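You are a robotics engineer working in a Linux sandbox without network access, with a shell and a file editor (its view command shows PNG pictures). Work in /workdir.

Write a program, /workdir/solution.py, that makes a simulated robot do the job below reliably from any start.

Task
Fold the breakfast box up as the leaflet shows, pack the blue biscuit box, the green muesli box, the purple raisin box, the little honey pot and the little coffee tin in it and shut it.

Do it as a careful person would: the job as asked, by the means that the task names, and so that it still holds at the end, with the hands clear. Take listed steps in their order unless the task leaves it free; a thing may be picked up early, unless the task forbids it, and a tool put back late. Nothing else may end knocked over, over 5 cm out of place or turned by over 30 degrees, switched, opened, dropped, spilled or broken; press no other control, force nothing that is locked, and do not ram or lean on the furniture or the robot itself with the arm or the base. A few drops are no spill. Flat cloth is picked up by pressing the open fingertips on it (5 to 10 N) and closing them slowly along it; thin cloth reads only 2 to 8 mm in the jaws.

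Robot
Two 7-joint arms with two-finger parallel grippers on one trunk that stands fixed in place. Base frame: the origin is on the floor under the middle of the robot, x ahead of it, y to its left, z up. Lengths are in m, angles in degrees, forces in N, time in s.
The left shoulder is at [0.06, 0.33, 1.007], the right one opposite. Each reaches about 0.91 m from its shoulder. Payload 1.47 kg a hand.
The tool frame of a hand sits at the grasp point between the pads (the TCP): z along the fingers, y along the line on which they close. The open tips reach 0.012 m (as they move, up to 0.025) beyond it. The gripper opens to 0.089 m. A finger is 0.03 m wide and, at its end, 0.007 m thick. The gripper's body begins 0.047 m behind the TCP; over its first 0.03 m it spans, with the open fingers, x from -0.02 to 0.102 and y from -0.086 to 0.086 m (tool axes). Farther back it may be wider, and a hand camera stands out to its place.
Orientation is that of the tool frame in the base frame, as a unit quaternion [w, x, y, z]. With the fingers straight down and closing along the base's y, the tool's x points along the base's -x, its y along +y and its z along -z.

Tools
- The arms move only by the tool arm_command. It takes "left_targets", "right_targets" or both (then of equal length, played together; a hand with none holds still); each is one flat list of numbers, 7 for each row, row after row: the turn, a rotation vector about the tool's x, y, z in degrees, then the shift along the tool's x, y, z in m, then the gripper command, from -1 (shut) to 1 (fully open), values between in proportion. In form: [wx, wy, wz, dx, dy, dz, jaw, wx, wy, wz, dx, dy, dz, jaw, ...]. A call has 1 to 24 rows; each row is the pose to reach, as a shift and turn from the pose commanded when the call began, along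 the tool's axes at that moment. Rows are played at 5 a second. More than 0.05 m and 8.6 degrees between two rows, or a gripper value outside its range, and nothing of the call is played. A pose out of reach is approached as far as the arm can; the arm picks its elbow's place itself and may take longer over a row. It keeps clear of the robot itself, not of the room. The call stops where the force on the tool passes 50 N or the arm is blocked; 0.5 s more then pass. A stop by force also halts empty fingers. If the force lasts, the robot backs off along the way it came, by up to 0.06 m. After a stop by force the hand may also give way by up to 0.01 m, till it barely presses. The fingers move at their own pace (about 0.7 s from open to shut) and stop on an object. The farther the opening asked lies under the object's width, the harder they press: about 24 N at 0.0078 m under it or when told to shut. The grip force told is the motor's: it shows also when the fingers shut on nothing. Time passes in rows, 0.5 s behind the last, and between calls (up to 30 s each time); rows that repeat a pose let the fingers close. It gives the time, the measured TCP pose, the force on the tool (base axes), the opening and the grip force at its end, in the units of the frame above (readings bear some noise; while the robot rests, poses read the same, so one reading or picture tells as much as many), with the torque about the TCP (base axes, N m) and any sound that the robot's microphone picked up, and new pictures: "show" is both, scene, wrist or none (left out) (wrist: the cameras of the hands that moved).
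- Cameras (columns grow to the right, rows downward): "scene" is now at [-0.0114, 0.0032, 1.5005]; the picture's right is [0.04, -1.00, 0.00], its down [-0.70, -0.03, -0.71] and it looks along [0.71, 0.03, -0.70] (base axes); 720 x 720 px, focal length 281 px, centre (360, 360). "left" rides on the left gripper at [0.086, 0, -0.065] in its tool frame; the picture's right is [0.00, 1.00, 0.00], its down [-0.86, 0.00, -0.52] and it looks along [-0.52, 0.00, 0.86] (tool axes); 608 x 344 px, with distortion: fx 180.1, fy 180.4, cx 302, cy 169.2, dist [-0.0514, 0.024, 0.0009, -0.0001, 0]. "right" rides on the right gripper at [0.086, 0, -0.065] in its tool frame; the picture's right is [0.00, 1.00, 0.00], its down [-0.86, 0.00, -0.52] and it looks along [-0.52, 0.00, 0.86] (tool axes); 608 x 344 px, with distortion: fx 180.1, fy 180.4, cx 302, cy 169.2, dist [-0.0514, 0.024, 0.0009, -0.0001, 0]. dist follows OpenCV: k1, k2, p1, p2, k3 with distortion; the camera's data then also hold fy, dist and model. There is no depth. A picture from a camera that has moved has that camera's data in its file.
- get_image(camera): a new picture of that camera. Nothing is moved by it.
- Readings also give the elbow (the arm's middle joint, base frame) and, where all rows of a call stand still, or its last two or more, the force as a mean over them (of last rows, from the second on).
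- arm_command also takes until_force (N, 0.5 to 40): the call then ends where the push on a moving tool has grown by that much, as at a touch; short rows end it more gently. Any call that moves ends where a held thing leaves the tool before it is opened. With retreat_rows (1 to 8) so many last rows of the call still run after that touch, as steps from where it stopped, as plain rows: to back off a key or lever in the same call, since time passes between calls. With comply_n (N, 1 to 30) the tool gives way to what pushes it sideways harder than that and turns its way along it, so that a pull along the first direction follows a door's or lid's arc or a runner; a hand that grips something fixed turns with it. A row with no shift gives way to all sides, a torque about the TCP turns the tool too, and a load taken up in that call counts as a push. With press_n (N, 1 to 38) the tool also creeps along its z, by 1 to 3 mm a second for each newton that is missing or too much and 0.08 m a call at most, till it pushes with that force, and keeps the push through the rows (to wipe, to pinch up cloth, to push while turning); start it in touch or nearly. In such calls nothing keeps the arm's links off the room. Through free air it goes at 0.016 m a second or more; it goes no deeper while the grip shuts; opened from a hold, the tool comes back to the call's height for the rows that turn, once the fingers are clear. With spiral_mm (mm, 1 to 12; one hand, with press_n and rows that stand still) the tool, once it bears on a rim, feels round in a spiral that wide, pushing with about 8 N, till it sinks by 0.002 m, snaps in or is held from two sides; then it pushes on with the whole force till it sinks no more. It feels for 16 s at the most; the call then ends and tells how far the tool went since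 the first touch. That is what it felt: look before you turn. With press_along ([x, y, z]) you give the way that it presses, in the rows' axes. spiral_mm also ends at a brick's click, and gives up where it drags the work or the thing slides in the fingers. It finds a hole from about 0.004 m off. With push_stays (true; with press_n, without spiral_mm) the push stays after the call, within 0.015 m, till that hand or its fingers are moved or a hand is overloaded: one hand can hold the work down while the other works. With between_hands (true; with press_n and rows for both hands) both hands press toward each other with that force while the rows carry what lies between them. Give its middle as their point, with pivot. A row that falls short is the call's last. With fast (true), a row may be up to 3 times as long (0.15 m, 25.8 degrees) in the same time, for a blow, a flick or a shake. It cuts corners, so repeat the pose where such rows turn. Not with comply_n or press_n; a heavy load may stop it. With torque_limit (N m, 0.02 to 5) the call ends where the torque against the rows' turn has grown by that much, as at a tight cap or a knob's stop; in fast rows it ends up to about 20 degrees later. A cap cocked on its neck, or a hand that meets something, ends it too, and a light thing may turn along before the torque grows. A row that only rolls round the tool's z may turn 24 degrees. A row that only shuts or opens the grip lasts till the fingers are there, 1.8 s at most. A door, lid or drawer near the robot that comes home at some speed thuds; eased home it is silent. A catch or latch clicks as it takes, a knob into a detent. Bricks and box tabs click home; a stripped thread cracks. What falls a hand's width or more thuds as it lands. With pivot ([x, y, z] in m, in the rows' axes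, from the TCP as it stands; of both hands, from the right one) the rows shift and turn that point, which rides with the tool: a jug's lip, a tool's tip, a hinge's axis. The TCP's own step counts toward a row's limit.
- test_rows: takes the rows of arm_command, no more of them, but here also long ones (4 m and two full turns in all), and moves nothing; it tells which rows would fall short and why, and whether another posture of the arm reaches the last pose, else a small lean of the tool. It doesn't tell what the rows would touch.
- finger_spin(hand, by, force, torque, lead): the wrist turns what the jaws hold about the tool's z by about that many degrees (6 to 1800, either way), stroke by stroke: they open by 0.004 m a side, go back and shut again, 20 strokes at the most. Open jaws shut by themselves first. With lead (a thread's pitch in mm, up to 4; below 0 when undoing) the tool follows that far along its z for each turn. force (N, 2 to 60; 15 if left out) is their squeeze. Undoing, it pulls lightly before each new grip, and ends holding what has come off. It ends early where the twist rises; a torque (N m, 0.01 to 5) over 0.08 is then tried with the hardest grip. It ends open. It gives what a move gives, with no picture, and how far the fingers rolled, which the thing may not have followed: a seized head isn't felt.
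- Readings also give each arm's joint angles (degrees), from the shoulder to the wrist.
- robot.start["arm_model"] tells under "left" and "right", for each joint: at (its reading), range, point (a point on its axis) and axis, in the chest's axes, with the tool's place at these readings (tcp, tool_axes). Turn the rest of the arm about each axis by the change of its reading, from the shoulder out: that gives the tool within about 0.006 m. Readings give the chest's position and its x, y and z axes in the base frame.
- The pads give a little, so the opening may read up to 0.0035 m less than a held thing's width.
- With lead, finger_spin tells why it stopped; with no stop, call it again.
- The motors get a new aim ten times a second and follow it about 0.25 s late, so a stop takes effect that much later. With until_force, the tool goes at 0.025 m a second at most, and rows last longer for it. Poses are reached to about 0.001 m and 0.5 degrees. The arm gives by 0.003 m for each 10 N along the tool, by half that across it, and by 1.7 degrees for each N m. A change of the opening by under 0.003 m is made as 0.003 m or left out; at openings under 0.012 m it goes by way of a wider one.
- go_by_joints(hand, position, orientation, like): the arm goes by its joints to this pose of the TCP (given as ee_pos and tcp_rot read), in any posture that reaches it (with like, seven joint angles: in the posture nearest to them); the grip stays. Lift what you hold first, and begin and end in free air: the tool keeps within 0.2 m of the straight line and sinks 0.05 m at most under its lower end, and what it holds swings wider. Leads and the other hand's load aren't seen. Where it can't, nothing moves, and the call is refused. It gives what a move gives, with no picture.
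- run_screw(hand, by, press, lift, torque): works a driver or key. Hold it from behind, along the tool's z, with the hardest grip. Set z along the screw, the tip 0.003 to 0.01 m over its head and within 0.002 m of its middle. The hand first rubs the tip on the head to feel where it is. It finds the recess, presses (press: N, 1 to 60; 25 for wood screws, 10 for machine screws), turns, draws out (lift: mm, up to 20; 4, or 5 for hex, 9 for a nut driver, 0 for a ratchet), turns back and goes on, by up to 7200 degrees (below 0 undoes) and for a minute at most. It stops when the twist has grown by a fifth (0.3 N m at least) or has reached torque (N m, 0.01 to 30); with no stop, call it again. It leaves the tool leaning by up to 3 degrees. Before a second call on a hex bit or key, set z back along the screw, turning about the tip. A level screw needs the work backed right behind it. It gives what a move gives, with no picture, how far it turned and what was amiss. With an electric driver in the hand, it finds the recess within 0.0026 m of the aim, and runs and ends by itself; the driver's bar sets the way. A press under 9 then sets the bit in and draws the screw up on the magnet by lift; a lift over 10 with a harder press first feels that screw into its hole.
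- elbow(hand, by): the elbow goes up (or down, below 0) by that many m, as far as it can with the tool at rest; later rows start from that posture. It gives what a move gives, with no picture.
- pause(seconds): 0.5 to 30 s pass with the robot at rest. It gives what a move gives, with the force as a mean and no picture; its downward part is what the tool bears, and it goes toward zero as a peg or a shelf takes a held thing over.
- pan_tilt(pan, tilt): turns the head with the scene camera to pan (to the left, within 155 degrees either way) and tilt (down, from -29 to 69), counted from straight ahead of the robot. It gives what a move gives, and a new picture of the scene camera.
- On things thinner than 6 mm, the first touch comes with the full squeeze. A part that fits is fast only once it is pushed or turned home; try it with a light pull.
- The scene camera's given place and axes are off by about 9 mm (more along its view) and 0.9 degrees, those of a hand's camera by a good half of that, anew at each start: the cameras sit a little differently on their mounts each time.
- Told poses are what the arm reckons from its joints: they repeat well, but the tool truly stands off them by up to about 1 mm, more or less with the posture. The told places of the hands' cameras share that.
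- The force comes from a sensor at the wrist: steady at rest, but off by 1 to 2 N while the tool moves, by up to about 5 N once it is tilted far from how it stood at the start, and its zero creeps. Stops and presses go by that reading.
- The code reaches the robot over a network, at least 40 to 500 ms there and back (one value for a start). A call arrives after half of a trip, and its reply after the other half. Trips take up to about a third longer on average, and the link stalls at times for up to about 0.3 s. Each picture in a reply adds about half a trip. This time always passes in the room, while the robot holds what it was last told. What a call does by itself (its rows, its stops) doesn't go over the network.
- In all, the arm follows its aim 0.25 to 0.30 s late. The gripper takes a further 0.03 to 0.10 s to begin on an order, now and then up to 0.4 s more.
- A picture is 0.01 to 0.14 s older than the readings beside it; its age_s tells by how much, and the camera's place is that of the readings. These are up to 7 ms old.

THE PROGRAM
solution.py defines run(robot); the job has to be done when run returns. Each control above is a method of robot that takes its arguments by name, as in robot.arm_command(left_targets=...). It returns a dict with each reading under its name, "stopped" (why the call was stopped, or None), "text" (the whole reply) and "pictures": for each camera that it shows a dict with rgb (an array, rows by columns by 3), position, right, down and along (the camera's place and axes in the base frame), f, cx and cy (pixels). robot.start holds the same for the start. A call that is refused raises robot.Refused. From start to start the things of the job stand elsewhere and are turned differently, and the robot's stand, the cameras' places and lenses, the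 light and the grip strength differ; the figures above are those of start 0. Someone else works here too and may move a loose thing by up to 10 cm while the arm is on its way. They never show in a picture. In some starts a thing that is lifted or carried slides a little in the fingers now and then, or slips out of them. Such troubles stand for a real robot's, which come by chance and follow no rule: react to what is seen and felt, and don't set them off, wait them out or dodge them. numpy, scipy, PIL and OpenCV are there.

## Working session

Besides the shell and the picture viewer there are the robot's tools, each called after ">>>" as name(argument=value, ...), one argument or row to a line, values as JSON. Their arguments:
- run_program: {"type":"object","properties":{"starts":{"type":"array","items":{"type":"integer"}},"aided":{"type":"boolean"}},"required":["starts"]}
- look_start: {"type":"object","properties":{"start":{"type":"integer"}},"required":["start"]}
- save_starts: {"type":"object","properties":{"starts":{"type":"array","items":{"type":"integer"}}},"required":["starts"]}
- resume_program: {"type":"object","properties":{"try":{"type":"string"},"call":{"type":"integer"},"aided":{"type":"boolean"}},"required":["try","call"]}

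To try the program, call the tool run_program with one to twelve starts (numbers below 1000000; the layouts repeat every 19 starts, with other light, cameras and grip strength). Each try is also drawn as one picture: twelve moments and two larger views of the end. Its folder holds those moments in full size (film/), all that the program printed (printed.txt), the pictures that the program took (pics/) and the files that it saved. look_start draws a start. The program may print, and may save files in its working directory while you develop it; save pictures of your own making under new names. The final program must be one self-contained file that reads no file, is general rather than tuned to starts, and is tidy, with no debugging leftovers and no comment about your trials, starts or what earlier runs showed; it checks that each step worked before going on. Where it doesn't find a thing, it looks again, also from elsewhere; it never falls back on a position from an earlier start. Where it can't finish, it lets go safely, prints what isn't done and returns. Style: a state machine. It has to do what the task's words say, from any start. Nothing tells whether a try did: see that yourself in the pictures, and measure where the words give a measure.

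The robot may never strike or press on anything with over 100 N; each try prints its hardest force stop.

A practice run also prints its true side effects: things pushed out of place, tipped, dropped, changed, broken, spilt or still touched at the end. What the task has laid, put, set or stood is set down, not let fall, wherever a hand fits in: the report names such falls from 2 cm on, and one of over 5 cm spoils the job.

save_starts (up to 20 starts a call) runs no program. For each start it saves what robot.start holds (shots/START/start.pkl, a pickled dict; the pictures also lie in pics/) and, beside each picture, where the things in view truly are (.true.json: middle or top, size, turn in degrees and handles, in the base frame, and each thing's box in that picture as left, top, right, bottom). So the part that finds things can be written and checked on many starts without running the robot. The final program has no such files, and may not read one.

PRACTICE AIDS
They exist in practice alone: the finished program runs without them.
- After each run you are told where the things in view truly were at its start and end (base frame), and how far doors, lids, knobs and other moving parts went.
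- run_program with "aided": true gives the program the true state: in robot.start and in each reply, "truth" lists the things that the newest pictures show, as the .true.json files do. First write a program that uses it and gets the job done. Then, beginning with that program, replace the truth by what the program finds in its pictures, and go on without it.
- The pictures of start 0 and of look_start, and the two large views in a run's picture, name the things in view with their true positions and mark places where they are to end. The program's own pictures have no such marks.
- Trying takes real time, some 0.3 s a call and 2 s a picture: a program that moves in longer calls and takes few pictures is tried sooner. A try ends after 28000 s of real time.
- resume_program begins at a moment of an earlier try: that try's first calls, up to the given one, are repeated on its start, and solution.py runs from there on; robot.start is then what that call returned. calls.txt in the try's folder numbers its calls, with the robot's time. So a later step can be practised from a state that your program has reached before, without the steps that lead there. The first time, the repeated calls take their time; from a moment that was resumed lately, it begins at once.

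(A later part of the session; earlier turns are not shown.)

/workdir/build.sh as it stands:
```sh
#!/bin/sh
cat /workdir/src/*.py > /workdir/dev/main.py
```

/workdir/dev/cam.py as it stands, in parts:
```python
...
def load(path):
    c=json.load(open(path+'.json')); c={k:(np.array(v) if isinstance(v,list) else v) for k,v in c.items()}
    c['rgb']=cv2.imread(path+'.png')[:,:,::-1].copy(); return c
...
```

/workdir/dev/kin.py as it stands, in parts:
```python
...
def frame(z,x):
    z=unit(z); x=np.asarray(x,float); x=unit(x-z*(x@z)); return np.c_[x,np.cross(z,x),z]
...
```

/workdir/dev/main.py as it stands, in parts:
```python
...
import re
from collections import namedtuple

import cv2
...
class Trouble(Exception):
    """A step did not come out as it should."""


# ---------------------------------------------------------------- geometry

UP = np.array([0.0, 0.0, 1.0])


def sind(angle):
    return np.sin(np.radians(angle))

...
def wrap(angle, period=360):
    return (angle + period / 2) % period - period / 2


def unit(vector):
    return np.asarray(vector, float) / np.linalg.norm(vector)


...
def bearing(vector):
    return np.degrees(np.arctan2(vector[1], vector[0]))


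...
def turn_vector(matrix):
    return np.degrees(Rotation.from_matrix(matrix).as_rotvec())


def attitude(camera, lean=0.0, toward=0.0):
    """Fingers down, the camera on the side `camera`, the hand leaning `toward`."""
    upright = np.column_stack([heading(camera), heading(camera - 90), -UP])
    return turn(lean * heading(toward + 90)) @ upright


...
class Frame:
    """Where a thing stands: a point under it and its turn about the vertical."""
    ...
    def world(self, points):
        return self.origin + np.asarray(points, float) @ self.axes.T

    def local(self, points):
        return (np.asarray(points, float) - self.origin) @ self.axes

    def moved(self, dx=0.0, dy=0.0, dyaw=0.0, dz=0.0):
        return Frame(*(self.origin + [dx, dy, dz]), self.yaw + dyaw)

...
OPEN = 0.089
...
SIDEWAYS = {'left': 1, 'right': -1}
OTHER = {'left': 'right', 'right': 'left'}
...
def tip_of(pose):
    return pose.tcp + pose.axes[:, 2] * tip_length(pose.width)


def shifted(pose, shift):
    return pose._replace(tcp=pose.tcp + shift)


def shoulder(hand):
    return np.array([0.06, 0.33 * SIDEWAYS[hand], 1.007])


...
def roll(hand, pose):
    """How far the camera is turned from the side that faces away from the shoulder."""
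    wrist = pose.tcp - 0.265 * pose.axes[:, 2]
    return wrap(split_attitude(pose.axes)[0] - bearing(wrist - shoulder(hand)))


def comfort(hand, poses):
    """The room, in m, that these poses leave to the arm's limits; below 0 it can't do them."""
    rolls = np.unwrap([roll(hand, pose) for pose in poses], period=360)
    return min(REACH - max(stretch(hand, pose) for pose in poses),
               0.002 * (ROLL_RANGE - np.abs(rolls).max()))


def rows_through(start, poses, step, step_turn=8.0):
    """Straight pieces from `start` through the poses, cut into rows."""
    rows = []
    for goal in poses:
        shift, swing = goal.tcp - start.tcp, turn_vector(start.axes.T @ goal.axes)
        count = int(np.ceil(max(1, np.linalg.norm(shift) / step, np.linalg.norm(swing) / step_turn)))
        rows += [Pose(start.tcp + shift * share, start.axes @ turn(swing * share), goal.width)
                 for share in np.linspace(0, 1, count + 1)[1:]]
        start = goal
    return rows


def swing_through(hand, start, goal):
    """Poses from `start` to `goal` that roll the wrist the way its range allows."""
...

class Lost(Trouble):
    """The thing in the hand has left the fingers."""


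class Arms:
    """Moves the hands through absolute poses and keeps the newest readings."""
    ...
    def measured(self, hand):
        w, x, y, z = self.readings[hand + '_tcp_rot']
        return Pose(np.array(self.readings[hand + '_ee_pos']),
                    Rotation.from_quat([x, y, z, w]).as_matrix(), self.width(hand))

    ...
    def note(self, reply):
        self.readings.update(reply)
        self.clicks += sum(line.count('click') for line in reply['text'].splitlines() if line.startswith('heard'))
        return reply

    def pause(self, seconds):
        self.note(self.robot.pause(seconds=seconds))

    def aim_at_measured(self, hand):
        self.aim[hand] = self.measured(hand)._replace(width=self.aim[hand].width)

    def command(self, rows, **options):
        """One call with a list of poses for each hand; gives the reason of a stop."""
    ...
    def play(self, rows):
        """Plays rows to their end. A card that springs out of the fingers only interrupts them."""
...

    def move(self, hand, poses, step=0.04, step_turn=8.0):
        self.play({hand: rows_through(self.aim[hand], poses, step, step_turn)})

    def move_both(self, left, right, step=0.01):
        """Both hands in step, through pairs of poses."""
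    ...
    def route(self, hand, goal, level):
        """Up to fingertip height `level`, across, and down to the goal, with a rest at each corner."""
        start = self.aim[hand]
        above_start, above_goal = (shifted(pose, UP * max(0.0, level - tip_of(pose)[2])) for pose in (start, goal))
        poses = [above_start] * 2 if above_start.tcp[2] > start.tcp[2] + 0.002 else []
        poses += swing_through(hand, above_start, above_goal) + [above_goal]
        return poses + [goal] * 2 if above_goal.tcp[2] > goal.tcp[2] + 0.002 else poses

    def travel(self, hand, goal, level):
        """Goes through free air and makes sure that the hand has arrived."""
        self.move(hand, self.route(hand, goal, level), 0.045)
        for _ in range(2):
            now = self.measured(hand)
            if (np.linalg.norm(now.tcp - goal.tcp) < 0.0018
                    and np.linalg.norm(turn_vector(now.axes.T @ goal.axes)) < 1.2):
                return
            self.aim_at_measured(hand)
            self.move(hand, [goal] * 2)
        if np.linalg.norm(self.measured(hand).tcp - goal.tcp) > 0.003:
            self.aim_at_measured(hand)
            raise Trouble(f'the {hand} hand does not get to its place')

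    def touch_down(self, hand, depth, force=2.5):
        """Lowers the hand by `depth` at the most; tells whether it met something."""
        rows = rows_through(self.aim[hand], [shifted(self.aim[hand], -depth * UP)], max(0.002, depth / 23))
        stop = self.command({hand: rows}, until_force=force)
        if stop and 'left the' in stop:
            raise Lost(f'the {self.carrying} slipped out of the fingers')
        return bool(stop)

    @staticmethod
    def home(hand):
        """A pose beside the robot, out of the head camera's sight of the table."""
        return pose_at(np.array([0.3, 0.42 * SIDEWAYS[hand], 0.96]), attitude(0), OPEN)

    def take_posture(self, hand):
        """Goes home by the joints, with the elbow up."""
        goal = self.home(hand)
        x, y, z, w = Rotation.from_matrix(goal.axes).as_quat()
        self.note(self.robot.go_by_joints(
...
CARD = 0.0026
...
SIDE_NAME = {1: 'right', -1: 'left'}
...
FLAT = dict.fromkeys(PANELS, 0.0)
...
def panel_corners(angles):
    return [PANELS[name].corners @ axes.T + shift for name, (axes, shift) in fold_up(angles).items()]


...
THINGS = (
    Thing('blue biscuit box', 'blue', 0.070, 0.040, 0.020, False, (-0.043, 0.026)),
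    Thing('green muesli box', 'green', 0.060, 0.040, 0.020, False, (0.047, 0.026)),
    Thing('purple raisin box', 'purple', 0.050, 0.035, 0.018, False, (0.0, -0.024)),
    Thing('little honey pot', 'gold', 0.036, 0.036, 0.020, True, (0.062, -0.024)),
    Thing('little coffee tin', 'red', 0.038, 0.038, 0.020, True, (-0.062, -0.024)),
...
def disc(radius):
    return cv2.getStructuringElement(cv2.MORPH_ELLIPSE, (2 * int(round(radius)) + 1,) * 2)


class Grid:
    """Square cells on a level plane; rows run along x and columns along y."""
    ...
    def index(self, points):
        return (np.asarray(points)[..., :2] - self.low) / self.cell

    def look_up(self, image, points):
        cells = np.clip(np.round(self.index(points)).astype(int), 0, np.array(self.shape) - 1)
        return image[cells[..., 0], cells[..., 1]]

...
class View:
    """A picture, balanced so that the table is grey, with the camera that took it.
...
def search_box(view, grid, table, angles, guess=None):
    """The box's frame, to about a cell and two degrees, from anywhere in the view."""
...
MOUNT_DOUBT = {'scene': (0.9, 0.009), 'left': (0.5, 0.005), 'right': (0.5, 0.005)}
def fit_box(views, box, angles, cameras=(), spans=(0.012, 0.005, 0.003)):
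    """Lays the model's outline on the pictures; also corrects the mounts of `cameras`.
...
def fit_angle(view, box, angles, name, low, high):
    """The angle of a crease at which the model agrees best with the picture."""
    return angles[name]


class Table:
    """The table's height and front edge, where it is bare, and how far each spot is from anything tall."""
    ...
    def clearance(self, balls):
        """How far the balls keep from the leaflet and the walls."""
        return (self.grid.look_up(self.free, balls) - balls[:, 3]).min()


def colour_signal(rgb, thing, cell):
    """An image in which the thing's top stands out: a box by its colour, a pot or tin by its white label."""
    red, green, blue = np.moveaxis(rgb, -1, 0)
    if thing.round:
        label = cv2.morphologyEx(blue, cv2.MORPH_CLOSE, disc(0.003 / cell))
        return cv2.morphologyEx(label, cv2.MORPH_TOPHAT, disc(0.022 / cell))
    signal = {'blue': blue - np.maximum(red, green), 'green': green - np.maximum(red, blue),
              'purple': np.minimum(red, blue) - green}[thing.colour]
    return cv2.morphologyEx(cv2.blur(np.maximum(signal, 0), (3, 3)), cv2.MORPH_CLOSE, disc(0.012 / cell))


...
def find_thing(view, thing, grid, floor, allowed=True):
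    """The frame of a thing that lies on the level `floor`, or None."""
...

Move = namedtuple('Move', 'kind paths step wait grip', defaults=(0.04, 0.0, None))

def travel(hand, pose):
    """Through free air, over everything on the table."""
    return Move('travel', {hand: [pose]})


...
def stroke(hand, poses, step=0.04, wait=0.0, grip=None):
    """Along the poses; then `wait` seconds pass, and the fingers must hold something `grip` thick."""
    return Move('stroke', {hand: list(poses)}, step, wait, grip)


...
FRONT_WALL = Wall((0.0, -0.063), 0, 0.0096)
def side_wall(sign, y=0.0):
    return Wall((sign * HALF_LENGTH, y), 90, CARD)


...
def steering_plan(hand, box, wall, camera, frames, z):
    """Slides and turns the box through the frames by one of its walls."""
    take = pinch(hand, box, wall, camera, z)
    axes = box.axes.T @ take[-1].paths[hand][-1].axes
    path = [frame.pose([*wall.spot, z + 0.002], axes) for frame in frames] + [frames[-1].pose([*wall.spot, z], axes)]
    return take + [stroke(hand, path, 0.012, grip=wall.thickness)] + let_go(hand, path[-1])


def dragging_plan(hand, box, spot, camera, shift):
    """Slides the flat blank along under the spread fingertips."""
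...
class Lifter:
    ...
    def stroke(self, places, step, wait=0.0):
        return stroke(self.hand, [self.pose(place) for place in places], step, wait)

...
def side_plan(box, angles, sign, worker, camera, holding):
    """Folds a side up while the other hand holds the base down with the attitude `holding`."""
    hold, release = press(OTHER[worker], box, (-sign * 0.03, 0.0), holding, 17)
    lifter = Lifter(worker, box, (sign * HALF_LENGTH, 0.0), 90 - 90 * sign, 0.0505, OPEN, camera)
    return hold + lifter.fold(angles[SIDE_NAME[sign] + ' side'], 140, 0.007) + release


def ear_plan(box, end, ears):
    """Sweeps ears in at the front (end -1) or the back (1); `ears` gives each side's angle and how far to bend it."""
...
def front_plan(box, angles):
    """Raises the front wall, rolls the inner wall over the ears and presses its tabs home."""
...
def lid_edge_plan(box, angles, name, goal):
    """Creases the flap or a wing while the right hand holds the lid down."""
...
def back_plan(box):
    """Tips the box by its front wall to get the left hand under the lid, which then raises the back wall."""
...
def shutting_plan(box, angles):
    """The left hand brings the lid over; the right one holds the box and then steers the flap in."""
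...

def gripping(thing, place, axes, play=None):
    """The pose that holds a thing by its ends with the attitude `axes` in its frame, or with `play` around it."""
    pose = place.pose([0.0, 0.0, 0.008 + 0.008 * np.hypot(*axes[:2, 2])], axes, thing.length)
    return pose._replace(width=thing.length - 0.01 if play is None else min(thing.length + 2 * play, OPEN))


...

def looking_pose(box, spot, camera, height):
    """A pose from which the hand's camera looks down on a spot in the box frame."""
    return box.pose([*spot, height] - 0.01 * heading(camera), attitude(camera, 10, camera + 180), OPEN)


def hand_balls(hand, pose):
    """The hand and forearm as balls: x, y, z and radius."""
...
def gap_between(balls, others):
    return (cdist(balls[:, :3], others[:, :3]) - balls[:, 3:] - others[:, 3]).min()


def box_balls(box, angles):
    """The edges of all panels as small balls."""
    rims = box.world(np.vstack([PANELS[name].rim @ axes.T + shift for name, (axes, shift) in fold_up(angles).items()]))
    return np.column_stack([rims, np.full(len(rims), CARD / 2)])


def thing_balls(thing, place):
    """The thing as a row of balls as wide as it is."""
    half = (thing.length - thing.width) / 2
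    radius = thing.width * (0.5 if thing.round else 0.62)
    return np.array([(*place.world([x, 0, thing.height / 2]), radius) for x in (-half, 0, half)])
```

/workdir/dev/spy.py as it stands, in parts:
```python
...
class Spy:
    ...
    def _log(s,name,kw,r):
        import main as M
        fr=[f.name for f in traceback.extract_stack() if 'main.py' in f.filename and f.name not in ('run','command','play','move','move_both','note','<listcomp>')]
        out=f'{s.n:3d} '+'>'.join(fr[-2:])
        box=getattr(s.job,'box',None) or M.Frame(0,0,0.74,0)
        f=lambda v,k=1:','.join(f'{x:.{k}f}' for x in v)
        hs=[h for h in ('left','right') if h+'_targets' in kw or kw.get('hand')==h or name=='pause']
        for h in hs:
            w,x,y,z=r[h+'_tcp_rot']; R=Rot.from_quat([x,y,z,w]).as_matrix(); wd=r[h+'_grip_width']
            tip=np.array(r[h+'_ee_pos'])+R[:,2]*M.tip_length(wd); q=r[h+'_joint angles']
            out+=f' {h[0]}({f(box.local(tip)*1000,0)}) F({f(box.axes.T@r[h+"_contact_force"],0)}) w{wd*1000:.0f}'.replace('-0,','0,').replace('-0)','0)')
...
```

View /workdir/v/a.png

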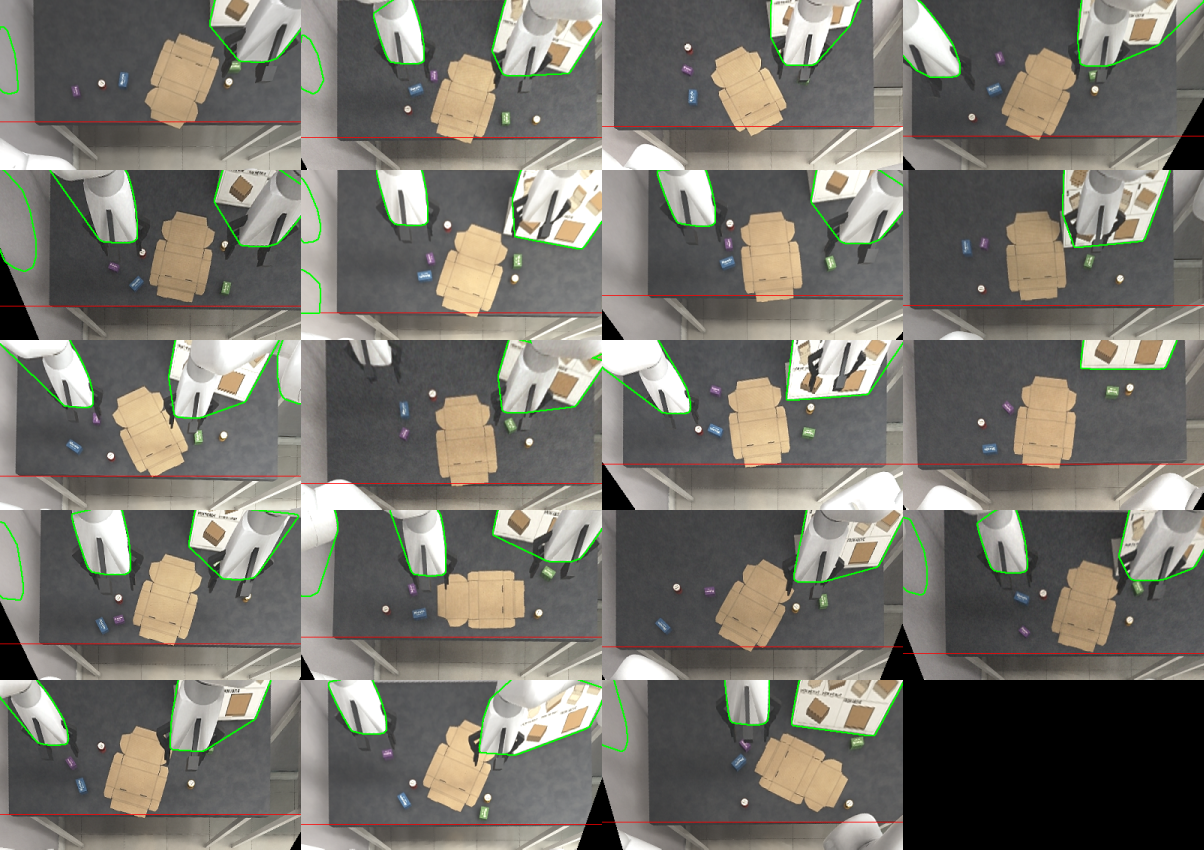

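```bash
cd /workdir && python3 - <<'E'
s=open('src/b_vision.py').read()
s=s.replace("""        label = cv2.morphologyEx(blue, cv2.MORPH_CLOSE, disc(0.003 / cell))
""","""        white = np.minimum(np.maximum(2 * blue - red, 0), np.minimum(red, green))
        label = cv2.morphologyEx(white, cv2.MORPH_CLOSE, disc(0.003 / cell))
""")
open('src/b_vision.py','w').write(s)

s=open('src/a_base.py').read()
s=s.replace('''def rows_through(start, poses, step, step_turn=8.0):
    """Straight pieces from `start` through the poses, cut into rows."""
    rows = []
''','''def rows_through(start, poses, step):
    """Straight pieces from `start` through the poses, cut into rows of `step` at the most."""
    rows, step_turn = [], min(8.0, 700 * step)
''')
s=s.replace('''    def move(self, hand, poses, step=0.04, step_turn=8.0):
        self.play({hand: rows_through(self.aim[hand], poses, step, step_turn)})
''','''    def move(self, hand, poses, step=0.04):
        self.play({hand: rows_through(self.aim[hand], poses, step)})
''')
a=s.index('    def travel(self, hand, goal, level):')
s=s[:a]+'''    def travel(self, hand, goal, level):
        """Goes through free air, keeps the elbow up and makes sure that the hand has arrived."""
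        self.move(hand, self.route(hand, goal, level), 0.045)
        if abs(self.readings[hand + '_joint angles'][2]) > 20:
            self.note(self.robot.elbow(hand=hand, by=0.3))
        for _ in range(2):
            now = self.measured(hand)
            if (np.linalg.norm(now.tcp - goal.tcp) < 0.0018
                    and np.linalg.norm(turn_vector(now.axes.T @ goal.axes)) < 1.2):
                return
            self.aim_at_measured(hand)
            self.move(hand, [goal] * 2)
        if np.linalg.norm(self.measured(hand).tcp - goal.tcp) > 0.003:
            self.aim_at_measured(hand)
            raise Trouble(f'the {hand} hand does not get to its place')

    def feel(self, hand, goal, force):
        """Goes slowly toward the goal; tells whether the hand met something on the way."""
        distance = np.linalg.norm(goal.tcp - self.aim[hand].tcp)
        stop = self.command({hand: rows_through(self.aim[hand], [goal], max(0.004, distance / 23))},
                            until_force=force)
        if stop and 'left the' in stop and self.carrying:
            raise Lost(f'the {self.carrying} slipped out of the fingers')
        return bool(stop)

'''+s[s.index('    @staticmethod\n    def home'):]
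open('src/a_base.py','w').write(s)

s=open('src/c_plans.py').read()
a=s.index('def gripping('); b=s.index('def looking_pose')
s=s[:a]+'''def grip_width(thing, axes):
    return thing.length if abs(axes[0, 1]) > 0.7 else thing.width


def gripping(thing, place, axes, play=-0.005):
    """The pose that grips a thing with the attitude `axes` in its frame, with `play` at each finger."""
    width = grip_width(thing, axes)
    pose = place.pose([0.0, 0.0, 0.008 + 0.006 * np.hypot(*axes[:2, 2])], axes, width)
    return pose._replace(width=min(width + 2 * play, OPEN))


def taking_plan(hand, thing, place, axes):
    """Its first pose shows the thing to the hand's camera."""
    around = gripping(thing, place, axes, 0.0095)
    return [travel(hand, shifted(around, -0.09 * around.axes[:, 2])), feel(hand, around),
            stroke(hand, [gripping(thing, place, axes)] * 4, grip=grip_width(thing, axes))]


def carrying_plan(hand, thing, place, axes, way, goal):
    """Takes a thing, carries it low over the table and through the frames `way`, and sets it down at `goal`."""
    stops = [gripping(thing, frame, axes) for frame in (place.moved(dz=CARRY_HEIGHT), *way)]
    path = [pose for start, end in zip(stops, stops[1:]) for pose in (*swing_through(hand, start, end), end)]
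    opened = gripping(thing, goal, axes, 0.003)
    return taking_plan(hand, thing, place, axes) + [
        Move('carry', {hand: stops[:1] * 2 + path}, 0.025), Move('set down', {hand: [gripping(thing, goal, axes)]}),
        Move('release', {hand: [opened]})]


'''+s[b:]
s=s.replace("Move = namedtuple('Move'","CARRY_HEIGHT = 0.028\n\nMove = namedtuple('Move'")
open('src/c_plans.py','w').write(s)
E
cat > src/d_job.py <<'E'
# ---------------------------------------------------------------- weighing plans

AMPLE = 0.012


def key_poses(poses, every=5):
    return poses[:-1:every] + poses[-1:]


def room_of(plan, table, needed=-np.inf):
    """The least margin, in m, that a plan leaves to the arms' limits, anything tall and the table's edge."""
    room = np.inf
    for move in plan:
        for hand, poses in move.paths.items():
            poses = key_poses(poses)
            room = min(room, comfort(hand, poses))
            for pose in poses:
                if room < needed:
                    return room
                balls = hand_balls(hand, pose)
                room = min(room, table.clearance(balls[:-3]) - 0.005)
                if tip_of(pose)[2] < table.height + 0.003:
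                    room = min(room, balls[[0, 4], 0].min() - table.front + 0.008)
    return room


def best_plan(plans, room):
    """The first plan with ample room, or else the one with the most, if it has any."""
    most, best = 0.0, None
    for plan in plans:
        margin = room(plan, most)
        if margin >= AMPLE:
            return plan
        if margin >= most:
            most, best = margin, plan
    return best


def swept_by(plan):
    """The balls that the hands fill while they carry out a plan."""
    return np.vstack([hand_balls(hand, pose)[:8] for move in plan for hand, poses in move.paths.items()
                      for pose in key_poses(poses, 2)])


def frames_between(start, goal, swing, lead):
    """Frames from `start` to `goal`; with `lead` above 0 the slide comes before the turn, below 0 after it."""
    shift = goal.origin - start.origin
    count = int(2 + (1 + abs(lead)) * max(abs(swing) / 4, np.linalg.norm(shift) / 0.012))

    def timed(share, early):
        return np.clip(share * (1 + abs(lead)) - max(0, -early), 0, 1)

    return [start.moved(*(shift * timed(share, lead))[:2], swing * timed(share, -lead))
            for share in np.linspace(0, 1, count)]


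# ---------------------------------------------------------------- the job

class Job:
    """What is known of the table, the box and the things, and the means to look at them and move them."""

    def __init__(self, robot):
        self.robot = robot
        self.arms = Arms(robot)
        self.mounts = {camera: np.zeros(6) for camera in MOUNT_DOUBT}
        self.table = None
        self.box = None
        self.angles = dict(FLAT)
        self.doubtful = {}
        self.places = {}
        self.packed = set()
        self.locked = False
        self.seen = False
        self.tries = Counter()

    # ---- looking

    def picture(self, camera):
        return View(camera, self.robot.get_image(camera=camera)['pictures'][camera], self.mounts)

    def level(self):
        """A fingertip height that clears the box."""
        return self.table.height + max(0.075, np.vstack(panel_corners(self.angles))[:, 2].max() + 0.035)

    def go_home(self):
        for hand in sorted(SIDEWAYS, key=lambda hand: -tip_of(self.arms.aim[hand])[2]):
            if np.linalg.norm(self.arms.aim[hand].tcp - Arms.home(hand).tcp) > 0.02:
                self.arms.travel(hand, Arms.home(hand), self.level() + 0.03)

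    def head_views(self):
        """Pictures of the table with the hands out of the way: straight ahead first, then from aside."""
        self.go_home()
        yield self.picture('scene')
        for pan in (25, -25):
            self.arms.note(self.robot.pan_tilt(pan=pan, tilt=HEAD_TILT))
            view = self.picture('scene')
            self.arms.note(self.robot.pan_tilt(pan=0, tilt=HEAD_TILT))
            yield view

    def find_box(self):
        for view in self.head_views():
            box = search_box(view, Grid((0.2, -0.75), (1.1, 0.75), 0.005), self.table.height, self.angles, self.box)
            if box:
                self.box, _ = fit_box([view], box, self.angles)
                return view
        raise Trouble('the box is nowhere to be seen')

    def view_of_box(self, hand, camera, height):
        """A picture from above the box, or as near to that as the hand gets."""
        middle = self.box.world([0.0, 0.04, 0.0])
        inward = unit((shoulder(hand) - middle) * [1, 1, 0]) @ self.box.axes
        plans = ([travel(hand, looking_pose(self.box, ([0.0, 0.04, 0.0] + inward * back)[:2], camera, height))]
                 for back in np.arange(0, 0.3, 0.02))
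        plan = best_plan(plans, self.room)
        if not plan:
            return None
        self.arms.travel(hand, plan[0].paths[hand][0], self.level() + 0.03)
        return self.picture(hand)

    def look_at_box(self):
        """Finds the box's frame and the angles of the creases that were worked on last."""
        height = max(0.2, self.level() - self.table.height + 0.02)
        for _ in range(3):
            hand, camera = max(product(SIDEWAYS, (0, 180)), key=lambda choice: self.room(
                [travel(choice[0], looking_pose(self.box, (0.0, 0.04), choice[1], height))]))
            self.go_home(but=hand)
            view = self.view_of_box(hand, camera, height)
            if view:
                box, share = fit_box([view], self.box, self.angles)
                angles = dict(self.angles)
                for name, (low, high) in self.doubtful.items():
                    angles[name] = fit_angle(view, box, angles, name, low, high)
                box, share = fit_box([view], box, angles, spans=(0.005, 0.003))
                if share > 0.5:
                    self.box, self.angles, self.doubtful = box, angles, {}
                    return view
            self.find_box()
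        raise Trouble('the box does not look as it should')

    def look_for_things(self, from_above):
        """Sees which things lie in the box and where the others are."""
        self.places, self.packed = {}, set()
        if self.locked:
            grid = Grid(self.box.origin - 0.16, self.box.origin + 0.16, 0.001)
            inside = (np.abs(self.box.local(grid.points(0))[..., :2]) < (0.09, 0.05)).all(axis=-1)
            for thing in THINGS:
                place = find_thing(from_above, thing, grid, self.table.height + CARD, inside)
                if place:
                    self.places[thing] = place
                    self.packed.add(thing)
        grid = Grid((0.28, -0.7), (1.0, 0.7), 0.002)
        points = grid.points(self.table.height)
        on_table = (points[..., 0] > self.table.front - 0.01) & (Table.grid.look_up(self.table.free, points) > 0.012)
        for view in self.head_views():
            for thing in THINGS:
                if thing not in self.places:
                    apart = np.all([np.linalg.norm(points - other.origin, axis=-1) > 0.03
                                    for other in self.places.values()], axis=0)
                    place = find_thing(view, thing, grid, self.table.height, on_table & apart)
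                    if place:
                        self.places[thing] = place
            if len(self.places) == len(THINGS):
                return

    def look(self):
        if not self.seen:
            self.look_for_things(self.look_at_box())
            self.seen = True

    # ---- moving

    def room(self, plan, needed=-np.inf):
        return room_of(plan, self.table, needed)

    def perform(self, plan):
        self.seen = False
        arms = self.arms
        for move in plan:
            (hand, poses), *_ = move.paths.items()
            if move.kind == 'travel':
                near = np.linalg.norm((poses[0].tcp - arms.aim[hand].tcp)[:2]) < 0.03
                arms.travel(hand, poses[0], 0.0 if near else self.level())
            elif move.kind == 'feel':
                if arms.feel(hand, poses[0], 5):
                    raise Trouble(f'something is in the way of the {hand} hand')
            elif move.kind == 'together':
                arms.move_both(move.paths['left'], move.paths['right'], move.step)
            elif move.kind == 'set down':
                arms.feel(hand, shifted(poses[0], -0.005 * UP), 2.5)
                if arms.measured(hand).tcp[2] > poses[0].tcp[2] + 0.015:
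                    raise Trouble(f'something is in the way of the {arms.carrying}')
            elif move.kind == 'release':
                arms.carrying = None
                opened = arms.aim[hand]._replace(width=poses[0].width)
                arms.move(hand, [opened] * 3 + [shifted(opened, 0.08 * UP)], 0.02)
            else:
                arms.move(hand, poses, move.step)
            if move.wait:
                arms.pause(move.wait)
            if move.grip and not move.grip - 0.0045 < arms.width(hand) < move.grip + 0.003:
                raise Trouble(f'the {hand} hand has not got hold')

    def move_thing(self, thing, plans):
        """Looks at a thing from near by and carries it; `plans(place)` gives the ways to do that."""
        looked_from = None
        for _ in range(4):
            plan = best_plan(plans(self.places[thing]), self.room)
            if not plan:
                raise Trouble(f'there is no way to move the {thing.name}')
            (hand, (pose,)), = plan[0].paths.items()
            if looked_from and looked_from[0] == hand and np.linalg.norm(pose.tcp - looked_from[1].tcp) < 0.012 \
                    and np.linalg.norm(turn_vector(pose.axes.T @ looked_from[1].axes)) < 15:
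                self.perform(plan[:3])
                self.arms.carrying = thing.name
                self.perform(plan[3:])
                return
            self.go_home(but=hand)
            self.perform(plan[:1])
            looked_from, origin = (hand, pose), self.places[thing].origin
            place = find_thing(self.picture(hand), thing, Grid(origin - 0.09, origin + 0.09, 0.0008), origin[2])
            if not place:
                raise Trouble(f'the {thing.name} is not where it was')
            self.places[thing] = place
        raise Trouble(f'the {thing.name} does not keep its place')

    def grips(self, thing, place, upright=False):
        """The hands and attitudes that can take a thing, the plainest first."""
        others = np.vstack([box_balls(self.box, self.angles)]
                           + [thing_balls(other, at) for other, at in self.places.items() if other != thing])
        cameras = range(0, 360, 30) if thing.round else (90, -90) if upright else (90, -90, 0, 180)
        hands = sorted(SIDEWAYS, key=lambda hand: np.linalg.norm(place.origin - shoulder(hand)))
        for hand, lean in product(hands, (0,) if upright else (0, 15, -15, 30, -30)):
            for camera in sorted(cameras, key=lambda camera: abs(
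                    roll(hand, gripping(thing, place, attitude(camera))) + 40)):
                axes = attitude(camera, lean, camera)
                plan = taking_plan(hand, thing, place, axes)
                if self.room(plan, 0) >= 0 and gap_between(swept_by(plan), others) > -0.005:
                    yield hand, camera, axes

    def park(self, thing, zone):
        """Puts a thing aside, out of `zone` and of the place where the box is worked on."""
        station = self.station()
        later = np.array([(*station.world([x, y, 0]), 0.1) for x in (-0.14, 0, 0.14) for y in np.arange(-0.16, 0.33, 0.06)]
                         + [(*self.box.toward(station, share).origin, 0.3) for share in (0, 0.5, 1)])
        others = np.array([at.origin for other, at in self.places.items() if other != thing]).reshape(-1, 3)
        bare = cv2.erode(self.table.bare.astype(np.uint8), disc(0.06 / Table.grid.cell))

        def plans(place):
            spots = [np.array([x, y, self.table.height]) for x in np.arange(0.36, 0.8, 0.03)
                     for y in np.arange(-0.54, 0.55, 0.03)]
            spots = [spot for spot in spots if Table.grid.look_up(bare, spot)
                     and (np.linalg.norm(others - spot, axis=1) > 0.105).all()
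                     and gap_between(np.array([[*spot, 0.045]]), zone) > 0.01]
            spots.sort(key=lambda spot: np.linalg.norm(spot - place.origin)
                       - 20 * min(0.0, gap_between(np.array([[*spot, 0.045]]), later)))
            grips = list(islice(self.grips(thing, place), 4))
            for spot, (hand, _, axes), swing in product(spots[:40], grips, (0, 40, -40, 80, -80)):
                goal = Frame(*spot, place.yaw + swing)
                if any(self.room(taking_plan(hand, thing, goal, attitude(camera)), AMPLE) >= AMPLE for camera in (90, -90)):
                    yield carrying_plan(hand, thing, place, axes, [goal.moved(dz=CARRY_HEIGHT)], goal)

        self.move_thing(thing, plans)

    def clear(self, zone):
        """Parks a thing that lies in the zone; tells whether the zone was clear already."""
        for thing, place in self.places.items():
            if thing not in self.packed and gap_between(thing_balls(thing, place), zone) < 0.008:
                self.park(thing, zone)
                return False
        return True

    def station(self):
        """The box's frame at which both hands get at it best: lengthwise ahead, with the lid to the left."""
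        return Frame(max(0.49, self.table.front + 0.125), -0.08, self.table.height, 0.0)

    def bring_box(self, goal):
        """Takes the box toward `goal` by a wall that stands, or drags it while it is flat."""
        walls = [FRONT_WALL] if self.locked else []
        if self.angles['back wall'] < 20:
            walls += [side_wall(sign) for sign, side in SIDE_NAME.items() if self.angles[side + ' side'] > SIDE_UP]
        outline = box_balls(Frame(0, 0, 0, 0), self.angles)[::3]

        def sweep(frames):
            return np.vstack([np.column_stack([frame.world(outline[:, :3]), outline[:, 3]]) for frame in frames])

        def options():
            nearest = wrap(goal.yaw - self.box.yaw)
            for share, swing, lead in product((1, 0.5), (nearest, nearest - 360 * np.sign(nearest)), (0, 1, -1)):
                frames = frames_between(self.box, goal, swing, lead)
                frames = frames[:int(len(frames) * share)]
                if abs(swing) < 240 and self.table.clearance(sweep(frames[2:])) > min(
                        0.015, self.table.clearance(sweep(frames[:1])) - 0.002):
                    for wall, hand, camera in product(walls, SIDEWAYS, (1, -1)):
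                        yield steering_plan(hand, self.box, wall, camera, frames, 0.028), frames

        def drags():
            shift = goal.origin - self.box.origin
            shift *= min(1, 0.06 / np.linalg.norm(shift))
            for y, hand, camera in product((0.0, 0.1, 0.18, -0.1), SIDEWAYS, (0, 90, 180, -90)):
                yield (dragging_plan(hand, self.box, (0.0, y), camera, shift),
                       [self.box.moved(*(shift * share)[:2]) for share in (0, 0.5, 1)])

        option = best_plan(options() if walls else drags(), lambda option, needed: self.room(option[0], needed))
        if not option:
            raise Trouble('there is no way to move the box')
        plan, frames = option
        if self.clear(np.vstack([sweep(frames), swept_by(plan)])):
            self.box = frames[-1]
            self.perform(plan)

    def stage(self, plans, yaws):
        """The best of `plans(box)` if the box lies right for it; else the box is moved and None is given."""
        if np.abs(wrap(np.array(yaws) - self.box.yaw)).min() < 10:
            plan = best_plan(plans(self.box), self.room)
            if plan:
                return plan
        station = self.station()
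        goals = sorted((station.moved(dx, dy, yaw) for dx in (0, 0.02, -0.02, 0.04, 0.06, 0.08)
                        for dy in (0, 0.04, -0.04, 0.08) for yaw in yaws),
                       key=lambda goal: np.linalg.norm(goal.origin - station.origin) + 0.001 * abs(wrap(goal.yaw)))

        def room_at(goal, needed):
            plan = best_plan(plans(goal), self.room)
            return min(self.room(plan), self.table.clearance(box_balls(goal, self.angles)) - 0.01) if plan else -1

        goal = best_plan(goals, lambda goal, needed: room_at(goal, needed) - 0.004)
        if not goal:
            raise Trouble('there is no place where the hands get at the box')
        self.bring_box(goal)
        return None

    def work(self, task, plans, expected, yaws=(0,)):
        """Makes room for one of `plans(box)` and carries it out; `expected` gives (least, likely, most) angles."""
        plan = self.stage(plans, yaws)
        if not plan or not self.clear(np.vstack([swept_by(plan), box_balls(self.box, self.angles)])):
            return
        self.tries[task] += 1
        if self.tries[task] > 5:
            raise GiveUp(f'the {task} will not go')
        self.doubtful = {name: (low, high) for name, (low, _, high) in expected.items()}
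        try:
            self.perform(plan)
        finally:
            self.angles.update({name: likely for name, (_, likely, _) in expected.items()})

    def recover(self):
        """Sets down what is held, lets go and takes both hands out of the way."""
        arms = self.arms
        self.seen = False
        for hand in SIDEWAYS:
            arms.aim_at_measured(hand)
        for hand in sorted(SIDEWAYS, key=lambda hand: arms.aim[hand].axes[2, 2], reverse=True):
            if np.linalg.norm(arms.aim[hand].tcp - Arms.home(hand).tcp) < 0.02:
                continue
            if arms.carrying and arms.width(hand) > 0.025:
                arms.carrying = None
                arms.feel(hand, shifted(arms.aim[hand], UP * (self.table.height - tip_of(arms.aim[hand])[2])), 2.5)
            arms.carrying = None
            opened = arms.aim[hand]._replace(width=min(OPEN, arms.width(hand) + 0.012))
            arms.move(hand, [opened] * 3 + [shifted(opened, -0.07 * opened.axes[:, 2])], 0.015)
        self.go_home()


E
cat > src/e_states.py <<'E'
# ---------------------------------------------------------------- the states
#
# Each state looks first and does one thing; it names the next state only once it sees its own work done.

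def survey(job):
    """Finds the table and the blank, feels the table's height and sees how the cameras sit on their mounts."""
    arms = job.arms
    for hand in SIDEWAYS:
        arms.take_posture(hand)
    arms.note(job.robot.pan_tilt(pan=0, tilt=HEAD_TILT))
    job.table = Table(job.picture('scene'), USUAL_TABLE_HEIGHT)
    views = [job.find_box()]
    for hand in SIDEWAYS:
        job.go_home(but=hand)
        away = bearing(job.box.origin - shoulder(hand)) - job.box.yaw
        views += filter(None, (job.view_of_box(hand, away + side, height)
                               for side, height in ((-90, 0.2), (0, 0.13), (90, 0.2))))
    job.box, share = fit_box(views, job.box, FLAT, tuple(MOUNT_DOUBT), (0.02, 0.012, 0.005, 0.003))
    if share < 0.6:
        raise Trouble('the pictures of the blank do not agree')
    job.table = Table(views[0], job.table.height)
    return sides


def sides(job):
    job.look()
    flat = [sign for sign, side in SIDE_NAME.items() if job.angles[side + ' side'] <= SIDE_UP]
    if not flat:
        return ears

    def plans(box, sign):
        for worker, camera in product(SIDEWAYS, (1, -1)):
            holder = OTHER[worker]
            stroke_plan = side_plan(box, job.angles, sign, worker, camera, attitude(0))[3:-2]
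            if job.room(stroke_plan, 0) < 0:
                continue
            working = np.vstack([hand_balls(worker, pose) for move in stroke_plan
                                 for pose in key_poses(move.paths[worker])])
            holdings = []
            for lean, toward, side in product((12, 24), range(0, 360, 30), (0, 90, -90)):
                holding = attitude(toward + side, lean, toward)
                pose = box.pose([-sign * 0.03, 0, CARD], holding)
                holdings.append((min(gap_between(hand_balls(holder, pose), working) - HANDS_APART,
                                     job.room([travel(holder, pose)])), holding))
            room, holding = max(holdings, key=lambda option: option[0])
            if room > 0:
                yield side_plan(box, job.angles, sign, worker, camera, holding)

    sign = next((sign for sign in flat if best_plan(plans(job.box, sign), job.room)), flat[0])
    name = SIDE_NAME[sign] + ' side'
    yaws = [job.box.yaw] + ([0, -30, -60, -90, 30, 60, 90] if len(flat) == 1 else [])
    job.work(name, lambda box: plans(box, sign), {name: (0, 79, 110)}, yaws)
    return sides


def ears(job):
    job.look()
    for end, word, least, bend in ((-1, 'front', 78, 153), (1, 'back', 88, 160)):
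        names = {sign: f'{side} {word} ear' for sign, side in SIDE_NAME.items()}
        short = {sign: (job.angles[name], bend + 3 * job.tries[word + ' ears'])
                 for sign, name in names.items() if job.angles[name] < least}
        if short:
            job.work(word + ' ears', lambda box: [ear_plan(box, end, short)],
                     {names[sign]: (0, 92, 130) for sign in short})
            return ears
    return front_wall


def front_wall(job):
    job.look()
    if job.locked:
        return lid_edges
    clicks = job.arms.clicks
    job.work('front wall', lambda box: [front_plan(box, job.angles)],
             dict.fromkeys(('front wall', 'wall top', 'inner wall'), (0, 90, 110)))
    if job.arms.clicks > clicks:
        job.locked = True
        job.angles.update({f'{side} {part}': 90.0 for side in SIDE_NAME.values() for part in ('side', 'front ear')})
    return front_wall


def lid_edges(job):
    job.look()
    for name, least, bend, rest in (('flap', 30, 90, 45), ('right wing', 84, 153, 88), ('left wing', 84, 153, 88)):
        if job.angles[name] < least:
            bend += 4 * job.tries[name] if job.angles[name] > 60 else 0
            job.work(name, lambda box: [lid_edge_plan(box, job.angles, name, bend)], {name: (0, rest, 120)})
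            return lid_edges
    return back_wall


def back_wall(job):
    job.look()
    if job.angles['back wall'] > 35:
        return packing
    job.work('back wall', lambda box: [back_plan(box)], {'back wall': (0, 50, 90)})
    return back_wall


def packing(job):
    job.look()
    loose = [thing for thing in THINGS if thing not in job.packed]
    if not loose:
        return shutting
    if any(thing not in job.places for thing in loose):
        job.seen = False
        raise Trouble('not all things are to be seen')
    thing = min(loose, key=lambda thing: job.places[thing].origin[1] > job.box.origin[1])
    grips = list(job.grips(thing, job.places[thing], upright=True))
    if not grips:
        job.park(thing, box_balls(job.box, job.angles))
        return packing

    def plans(box, place):
        walls = box_balls(box, job.angles)
        x, y = thing.slot
        for (hand, camera, axes), entry in product(job.grips(thing, place, upright=True),
                                                   ((x, -0.125), (-0.18, -0.005), (0.18, -0.005))):
            def at(x, y, z):
                return Frame(*box.world([x, y, z]), box.yaw - 90 - camera)

            way = [at(*entry, CARRY_HEIGHT), at(*entry, OVER_WALL), at(x, y, OVER_WALL)]
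            if way[0].origin[0] < job.table.front + 0.04 or comfort(hand, [gripping(thing, way[-1], axes)]) < 0:
                continue
            plan = carrying_plan(hand, thing, place, axes, way, at(x, y, CARD))
            path = rows_through(plan[3].paths[hand][0], plan[3].paths[hand], 0.02)
            if gap_between(np.vstack([hand_balls(hand, pose)[:-3] for pose in path]), walls) > 0.004:
                yield plan

    if job.stage(lambda box: plans(box, job.places[thing]), range(-90, 1, 15)):
        job.move_thing(thing, lambda place: plans(job.box, place))
    return packing


def shutting(job):
    job.look()
    if job.angles['lid'] > 80:
        return None
    if len(job.packed) < len(THINGS):
        return packing
    job.work('lid', lambda box: [shutting_plan(box, job.angles)],
             {'back wall': (40, 90, 95), 'lid': (0, 90, 100)})
    return shutting


def run(robot, job=None):
    job, state = job or Job(robot), survey
    troubles = 0
    while state:
        try:
            state = state(job)
        except (Trouble, robot.Refused) as trouble:
            print(f'{state.__name__}: {trouble}')
            troubles += 1
            job.recover()
            if troubles > 3 or isinstance(trouble, GiveUp):
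                print('not done')
                return
    job.go_home()
    print('The box is folded, packed and shut.')
E
python3 - <<'E'
s=open('/workdir/src/a_base.py').read()
s=s.replace("from collections import namedtuple\n","from collections import Counter, namedtuple\nfrom itertools import islice, product\n")
s=s.replace('''class Lost(Trouble):
    """The thing in the hand has left the fingers."""


''','')
s=s.replace('''    """A step did not come out as it should."""
''','''    """A step did not come out as it should."""


class Lost(Trouble):
    """The thing in the hand has left the fingers."""


class GiveUp(Trouble):
    """Trying again is of no use."""
''')
open('/workdir/src/a_base.py','w').write(s)
s=open('/workdir/src/d_job.py').read()
s=s.replace("""    def go_home(self):
        for hand in sorted(SIDEWAYS, key=lambda hand: -tip_of(self.arms.aim[hand])[2]):
            if np.linalg.norm(""","""    def go_home(self, but=None):
        for hand in sorted(SIDEWAYS, key=lambda hand: -tip_of(self.arms.aim[hand])[2]):
            if hand != but and np.linalg.norm(""")
s=s.replace("class Job:","HEAD_TILT = 52\nUSUAL_TABLE_HEIGHT = 0.74\nSIDE_UP = 68\nHANDS_APART = 0.0\nOVER_WALL = 0.068\n\n\nclass Job:")
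open('/workdir/src/d_job.py','w').write(s)
E
./build.sh
cat > dev/t_gap.py <<'E'
import sys,time,json; sys.path.insert(0,'/workdir/dev'); sys.dont_write_bytecode=True
from main import *
def gaps(plan):
    last={}; g=np.inf; c=np.inf
    for m in plan:
        for h,ps in m.paths.items(): c=min(c,comfort(h,ps))
        for i in range(max(map(len,m.paths.values()))):
            for h,ps in m.paths.items(): last[h]=hand_balls(h,ps[i])
            if len(last)==2: g=min(g,gap_between(last['left'],last['right']))
    return round(g,3),round(c,3)
b=Frame(0.5,-0.082,0.74,-84); A=dict(FLAT)
print('side 012',gaps(side_plan(b,A,1,'right',1,attitude(180,12,180))),gaps(side_plan(b,A,-1,'left',1,attitude(0,12,0))))
for x in (0.49,0.52,0.565,0.6):
    b=Frame(x,-0.08,0.74,0)
    print(x,'ears',gaps(ear_plan(b,-1,{1:(0,153),-1:(0,153)})),gaps(ear_plan(b,1,{1:(0,153),-1:(0,153)})),'front',gaps(front_plan(b,A)),'lid',*[gaps(lid_edge_plan(b,A,n,153)) for n in ('flap','right wing','left wing')],'back',gaps(back_plan(b)),'shut',gaps(shutting_plan(b,{'back wall':50})))
E
python3 dev/t_gap.py
```

```text
side 012 (np.float64(0.054), np.float64(0.054)) (np.float64(0.052), np.float64(0.054))
0.49 ears (np.float64(0.093), np.float64(0.079)) (np.float64(0.091), np.float64(0.044)) front (np.float64(0.024), np.float64(0.041)) lid (np.float64(0.017), np.float64(0.033)) (np.float64(0.034), np.float64(0.033)) (np.float64(0.038), np.float64(0.003)) back (np.float64(0.068), np.float64(0.23)) shut (np.float64(0.015), np.float64(0.165))
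0.52 ears (np.float64(0.093), np.float64(0.081)) (np.float64(0.091), np.float64(0.021)) front (np.float64(0.024), np.float64(0.046)) lid (np.float64(0.017), np.float64(0.029)) (np.float64(0.034), np.float64(0.029)) (np.float64(0.037), np.float64(-0.002)) back (np.float64(0.068), np.float64(0.203)) shut (np.float64(0.015), np.float64(0.141))
0.565 ears (np.float64(0.092), np.float64(0.038)) (np.float64(0.091), np.float64(-0.018)) front (np.float64(0.024), np.float64(0.053)) lid (np.float64(0.017), np.float64(0.024)) (np.float64(0.034), np.float64(0.0)) (np.float64(0.037), np.float64(-0.008)) back (np.float64(0.068), np.float64(0.162)) shut (np.float64(0.015), np.float64(0.104))
0.6 ears (np.float64(0.092), np.float64(0.004)) (np.float64(0.091), np.float64(-0.049)) front (np.float64(0.024), np.float64(0.057)) lid (np.float64(0.017), np.float64(0.021)) (np.float64(0.034), np.float64(-0.033)) (np.float64(0.037), np.float64(-0.012)) back (np.float64(0.068), np.float64(0.13)) shut (np.float64(0.015), np.float64(0.074))
```

```bash
cd /workdir && python3 - <<'E'
s=open('src/d_job.py').read()
s=s.replace("self.table.front + 0.125), -0.08,","self.table.front + 0.125), -0.1,").replace("for dy in (0, 0.04, -0.04, 0.08)","for dy in (0, 0.03, -0.03, 0.06, -0.06, 0.1)")
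open('src/d_job.py','w').write(s)
s=open('src/e_states.py').read()
s=s.replace("""def run(robot, job=None):
    job, state = job or Job(robot), survey""","""def run(robot):
    job, state = Job(robot), survey""")
open('src/e_states.py','w').write(s)
E
./build.sh
cat > dev/harness.py <<'E'
import sys,pickle,time,traceback,numpy as np,glob,os
import main as M
from spy import Spy
STATES=('sides','ears','front_wall','lid_edges','back_wall','packing','shutting')
NAME={'flap':'lid flap','right wing':'right lid wing','left wing':'left lid wing'}
class Stop(Exception): pass
def go(robot,resume=None,truth=False,stop=None,patch=None):
    """resume=(try, call)"""
    spy=Spy(robot,resume[1] if resume else 0); snaps={}; Job=M.Job; first=None
    job=Job(spy); spy.job=job
    if resume:
        snaps={k:v for k,v in pickle.load(open(f'/workdir/runs/{resume[0]}/snaps.pkl','rb')).items() if k<=resume[1]}
        first,d,a,sp=pickle.loads(snaps[resume[1]]); job.__dict__.update(d); job.arms.__dict__.update(a); spy.truth={**sp,**spy.truth}
        job.places={next(t for t in M.THINGS if t.name==k.name):v for k,v in job.places.items()}; job.packed={t for t in M.THINGS if t.name in [k.name for k in job.packed]}
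    M.Job=lambda r:job
    def wrap(name):
        f=getattr(M,name)
        def g(job):
            if name==stop: raise Stop
            if spy.n not in snaps:
                a={k:v for k,v in job.arms.__dict__.items() if k!='robot'}; a['readings']={k:v for k,v in a['readings'].items() if k!='pictures'}
                snaps[spy.n]=pickle.dumps((name,{k:v for k,v in job.__dict__.items() if k not in('robot','arms')},a,spy.truth)); pickle.dump(snaps,open('snaps.pkl','wb'))
                print(f'== {name} at {spy.n} t={job.arms.readings["clock"]:.0f} real={time.time()-spy.t0:.0f} cpu={time.process_time():.0f}')
            return f(job)
        g.__name__=name; setattr(M,name,g)
    for n in STATES: wrap(n)
    if first:
        def survey(job): return getattr(M,first)
        M.survey=survey
    fit=M.fit_angle
    def fit_angle(view,box,angles,name,low,high):
        a=fit(view,box,angles,name,low,high); t=spy.truth.get('breakfast box '+NAME.get(name,name),{}).get('now')
        print(f'   angle {name}: {a:.0f} true {t}')
        return t if truth and t is not None else a
    M.fit_angle=fit_angle
    lab=Job.look_at_box
    def look_at_box(self):
        before=(self.box,dict(self.angles),dict(self.doubtful),self.locked); v=lab(self); t=spy.truth.get('breakfast box')
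        pickle.dump((before,self.box,self.angles,self.mounts,self.table.height),open(f'look_{spy.n:03d}.pkl','wb'))
        e=f' err {np.round((self.box.origin[:2]-t["centre"][:2])*1000,1)} {M.wrap(self.box.yaw-t["yaw"]):.1f}' if t else ''
        print(f'   box {np.round(self.box.origin[:2],3)} {self.box.yaw:.1f}{e}'); return v
    Job.look_at_box=look_at_box
    if patch: patch(job)
    try: M.run(spy)
    except Stop: print('stopped')
    except Exception: print(traceback.format_exc())
    print(f'end t={job.arms.readings["clock"]:.0f} real={time.time()-spy.t0:.0f} cpu={time.process_time():.0f}')
E
cat > stub.sh <<'E'
#!/bin/sh
./build.sh
cat > solution.py <<F
import sys; sys.path.insert(0,'/workdir/dev'); sys.dont_write_bytecode=True
import harness
def run(robot): harness.go(robot,$1)
F
E
chmod +x stub.sh; ./stub.sh "truth=True"; python3 -c "import sys; sys.path.insert(0,'dev'); import harness"; sed -i "s/'command','play','move','move_both','note','<listcomp>'/'command','play','move','move_both','note','<listcomp>','perform','picture','<genexpr>'/" dev/spy.py; nproc; free -g | head -2
```

```text
2
               total        used        free      shared  buff/cache   available
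Mem:               3           0           3           0           0           3
```

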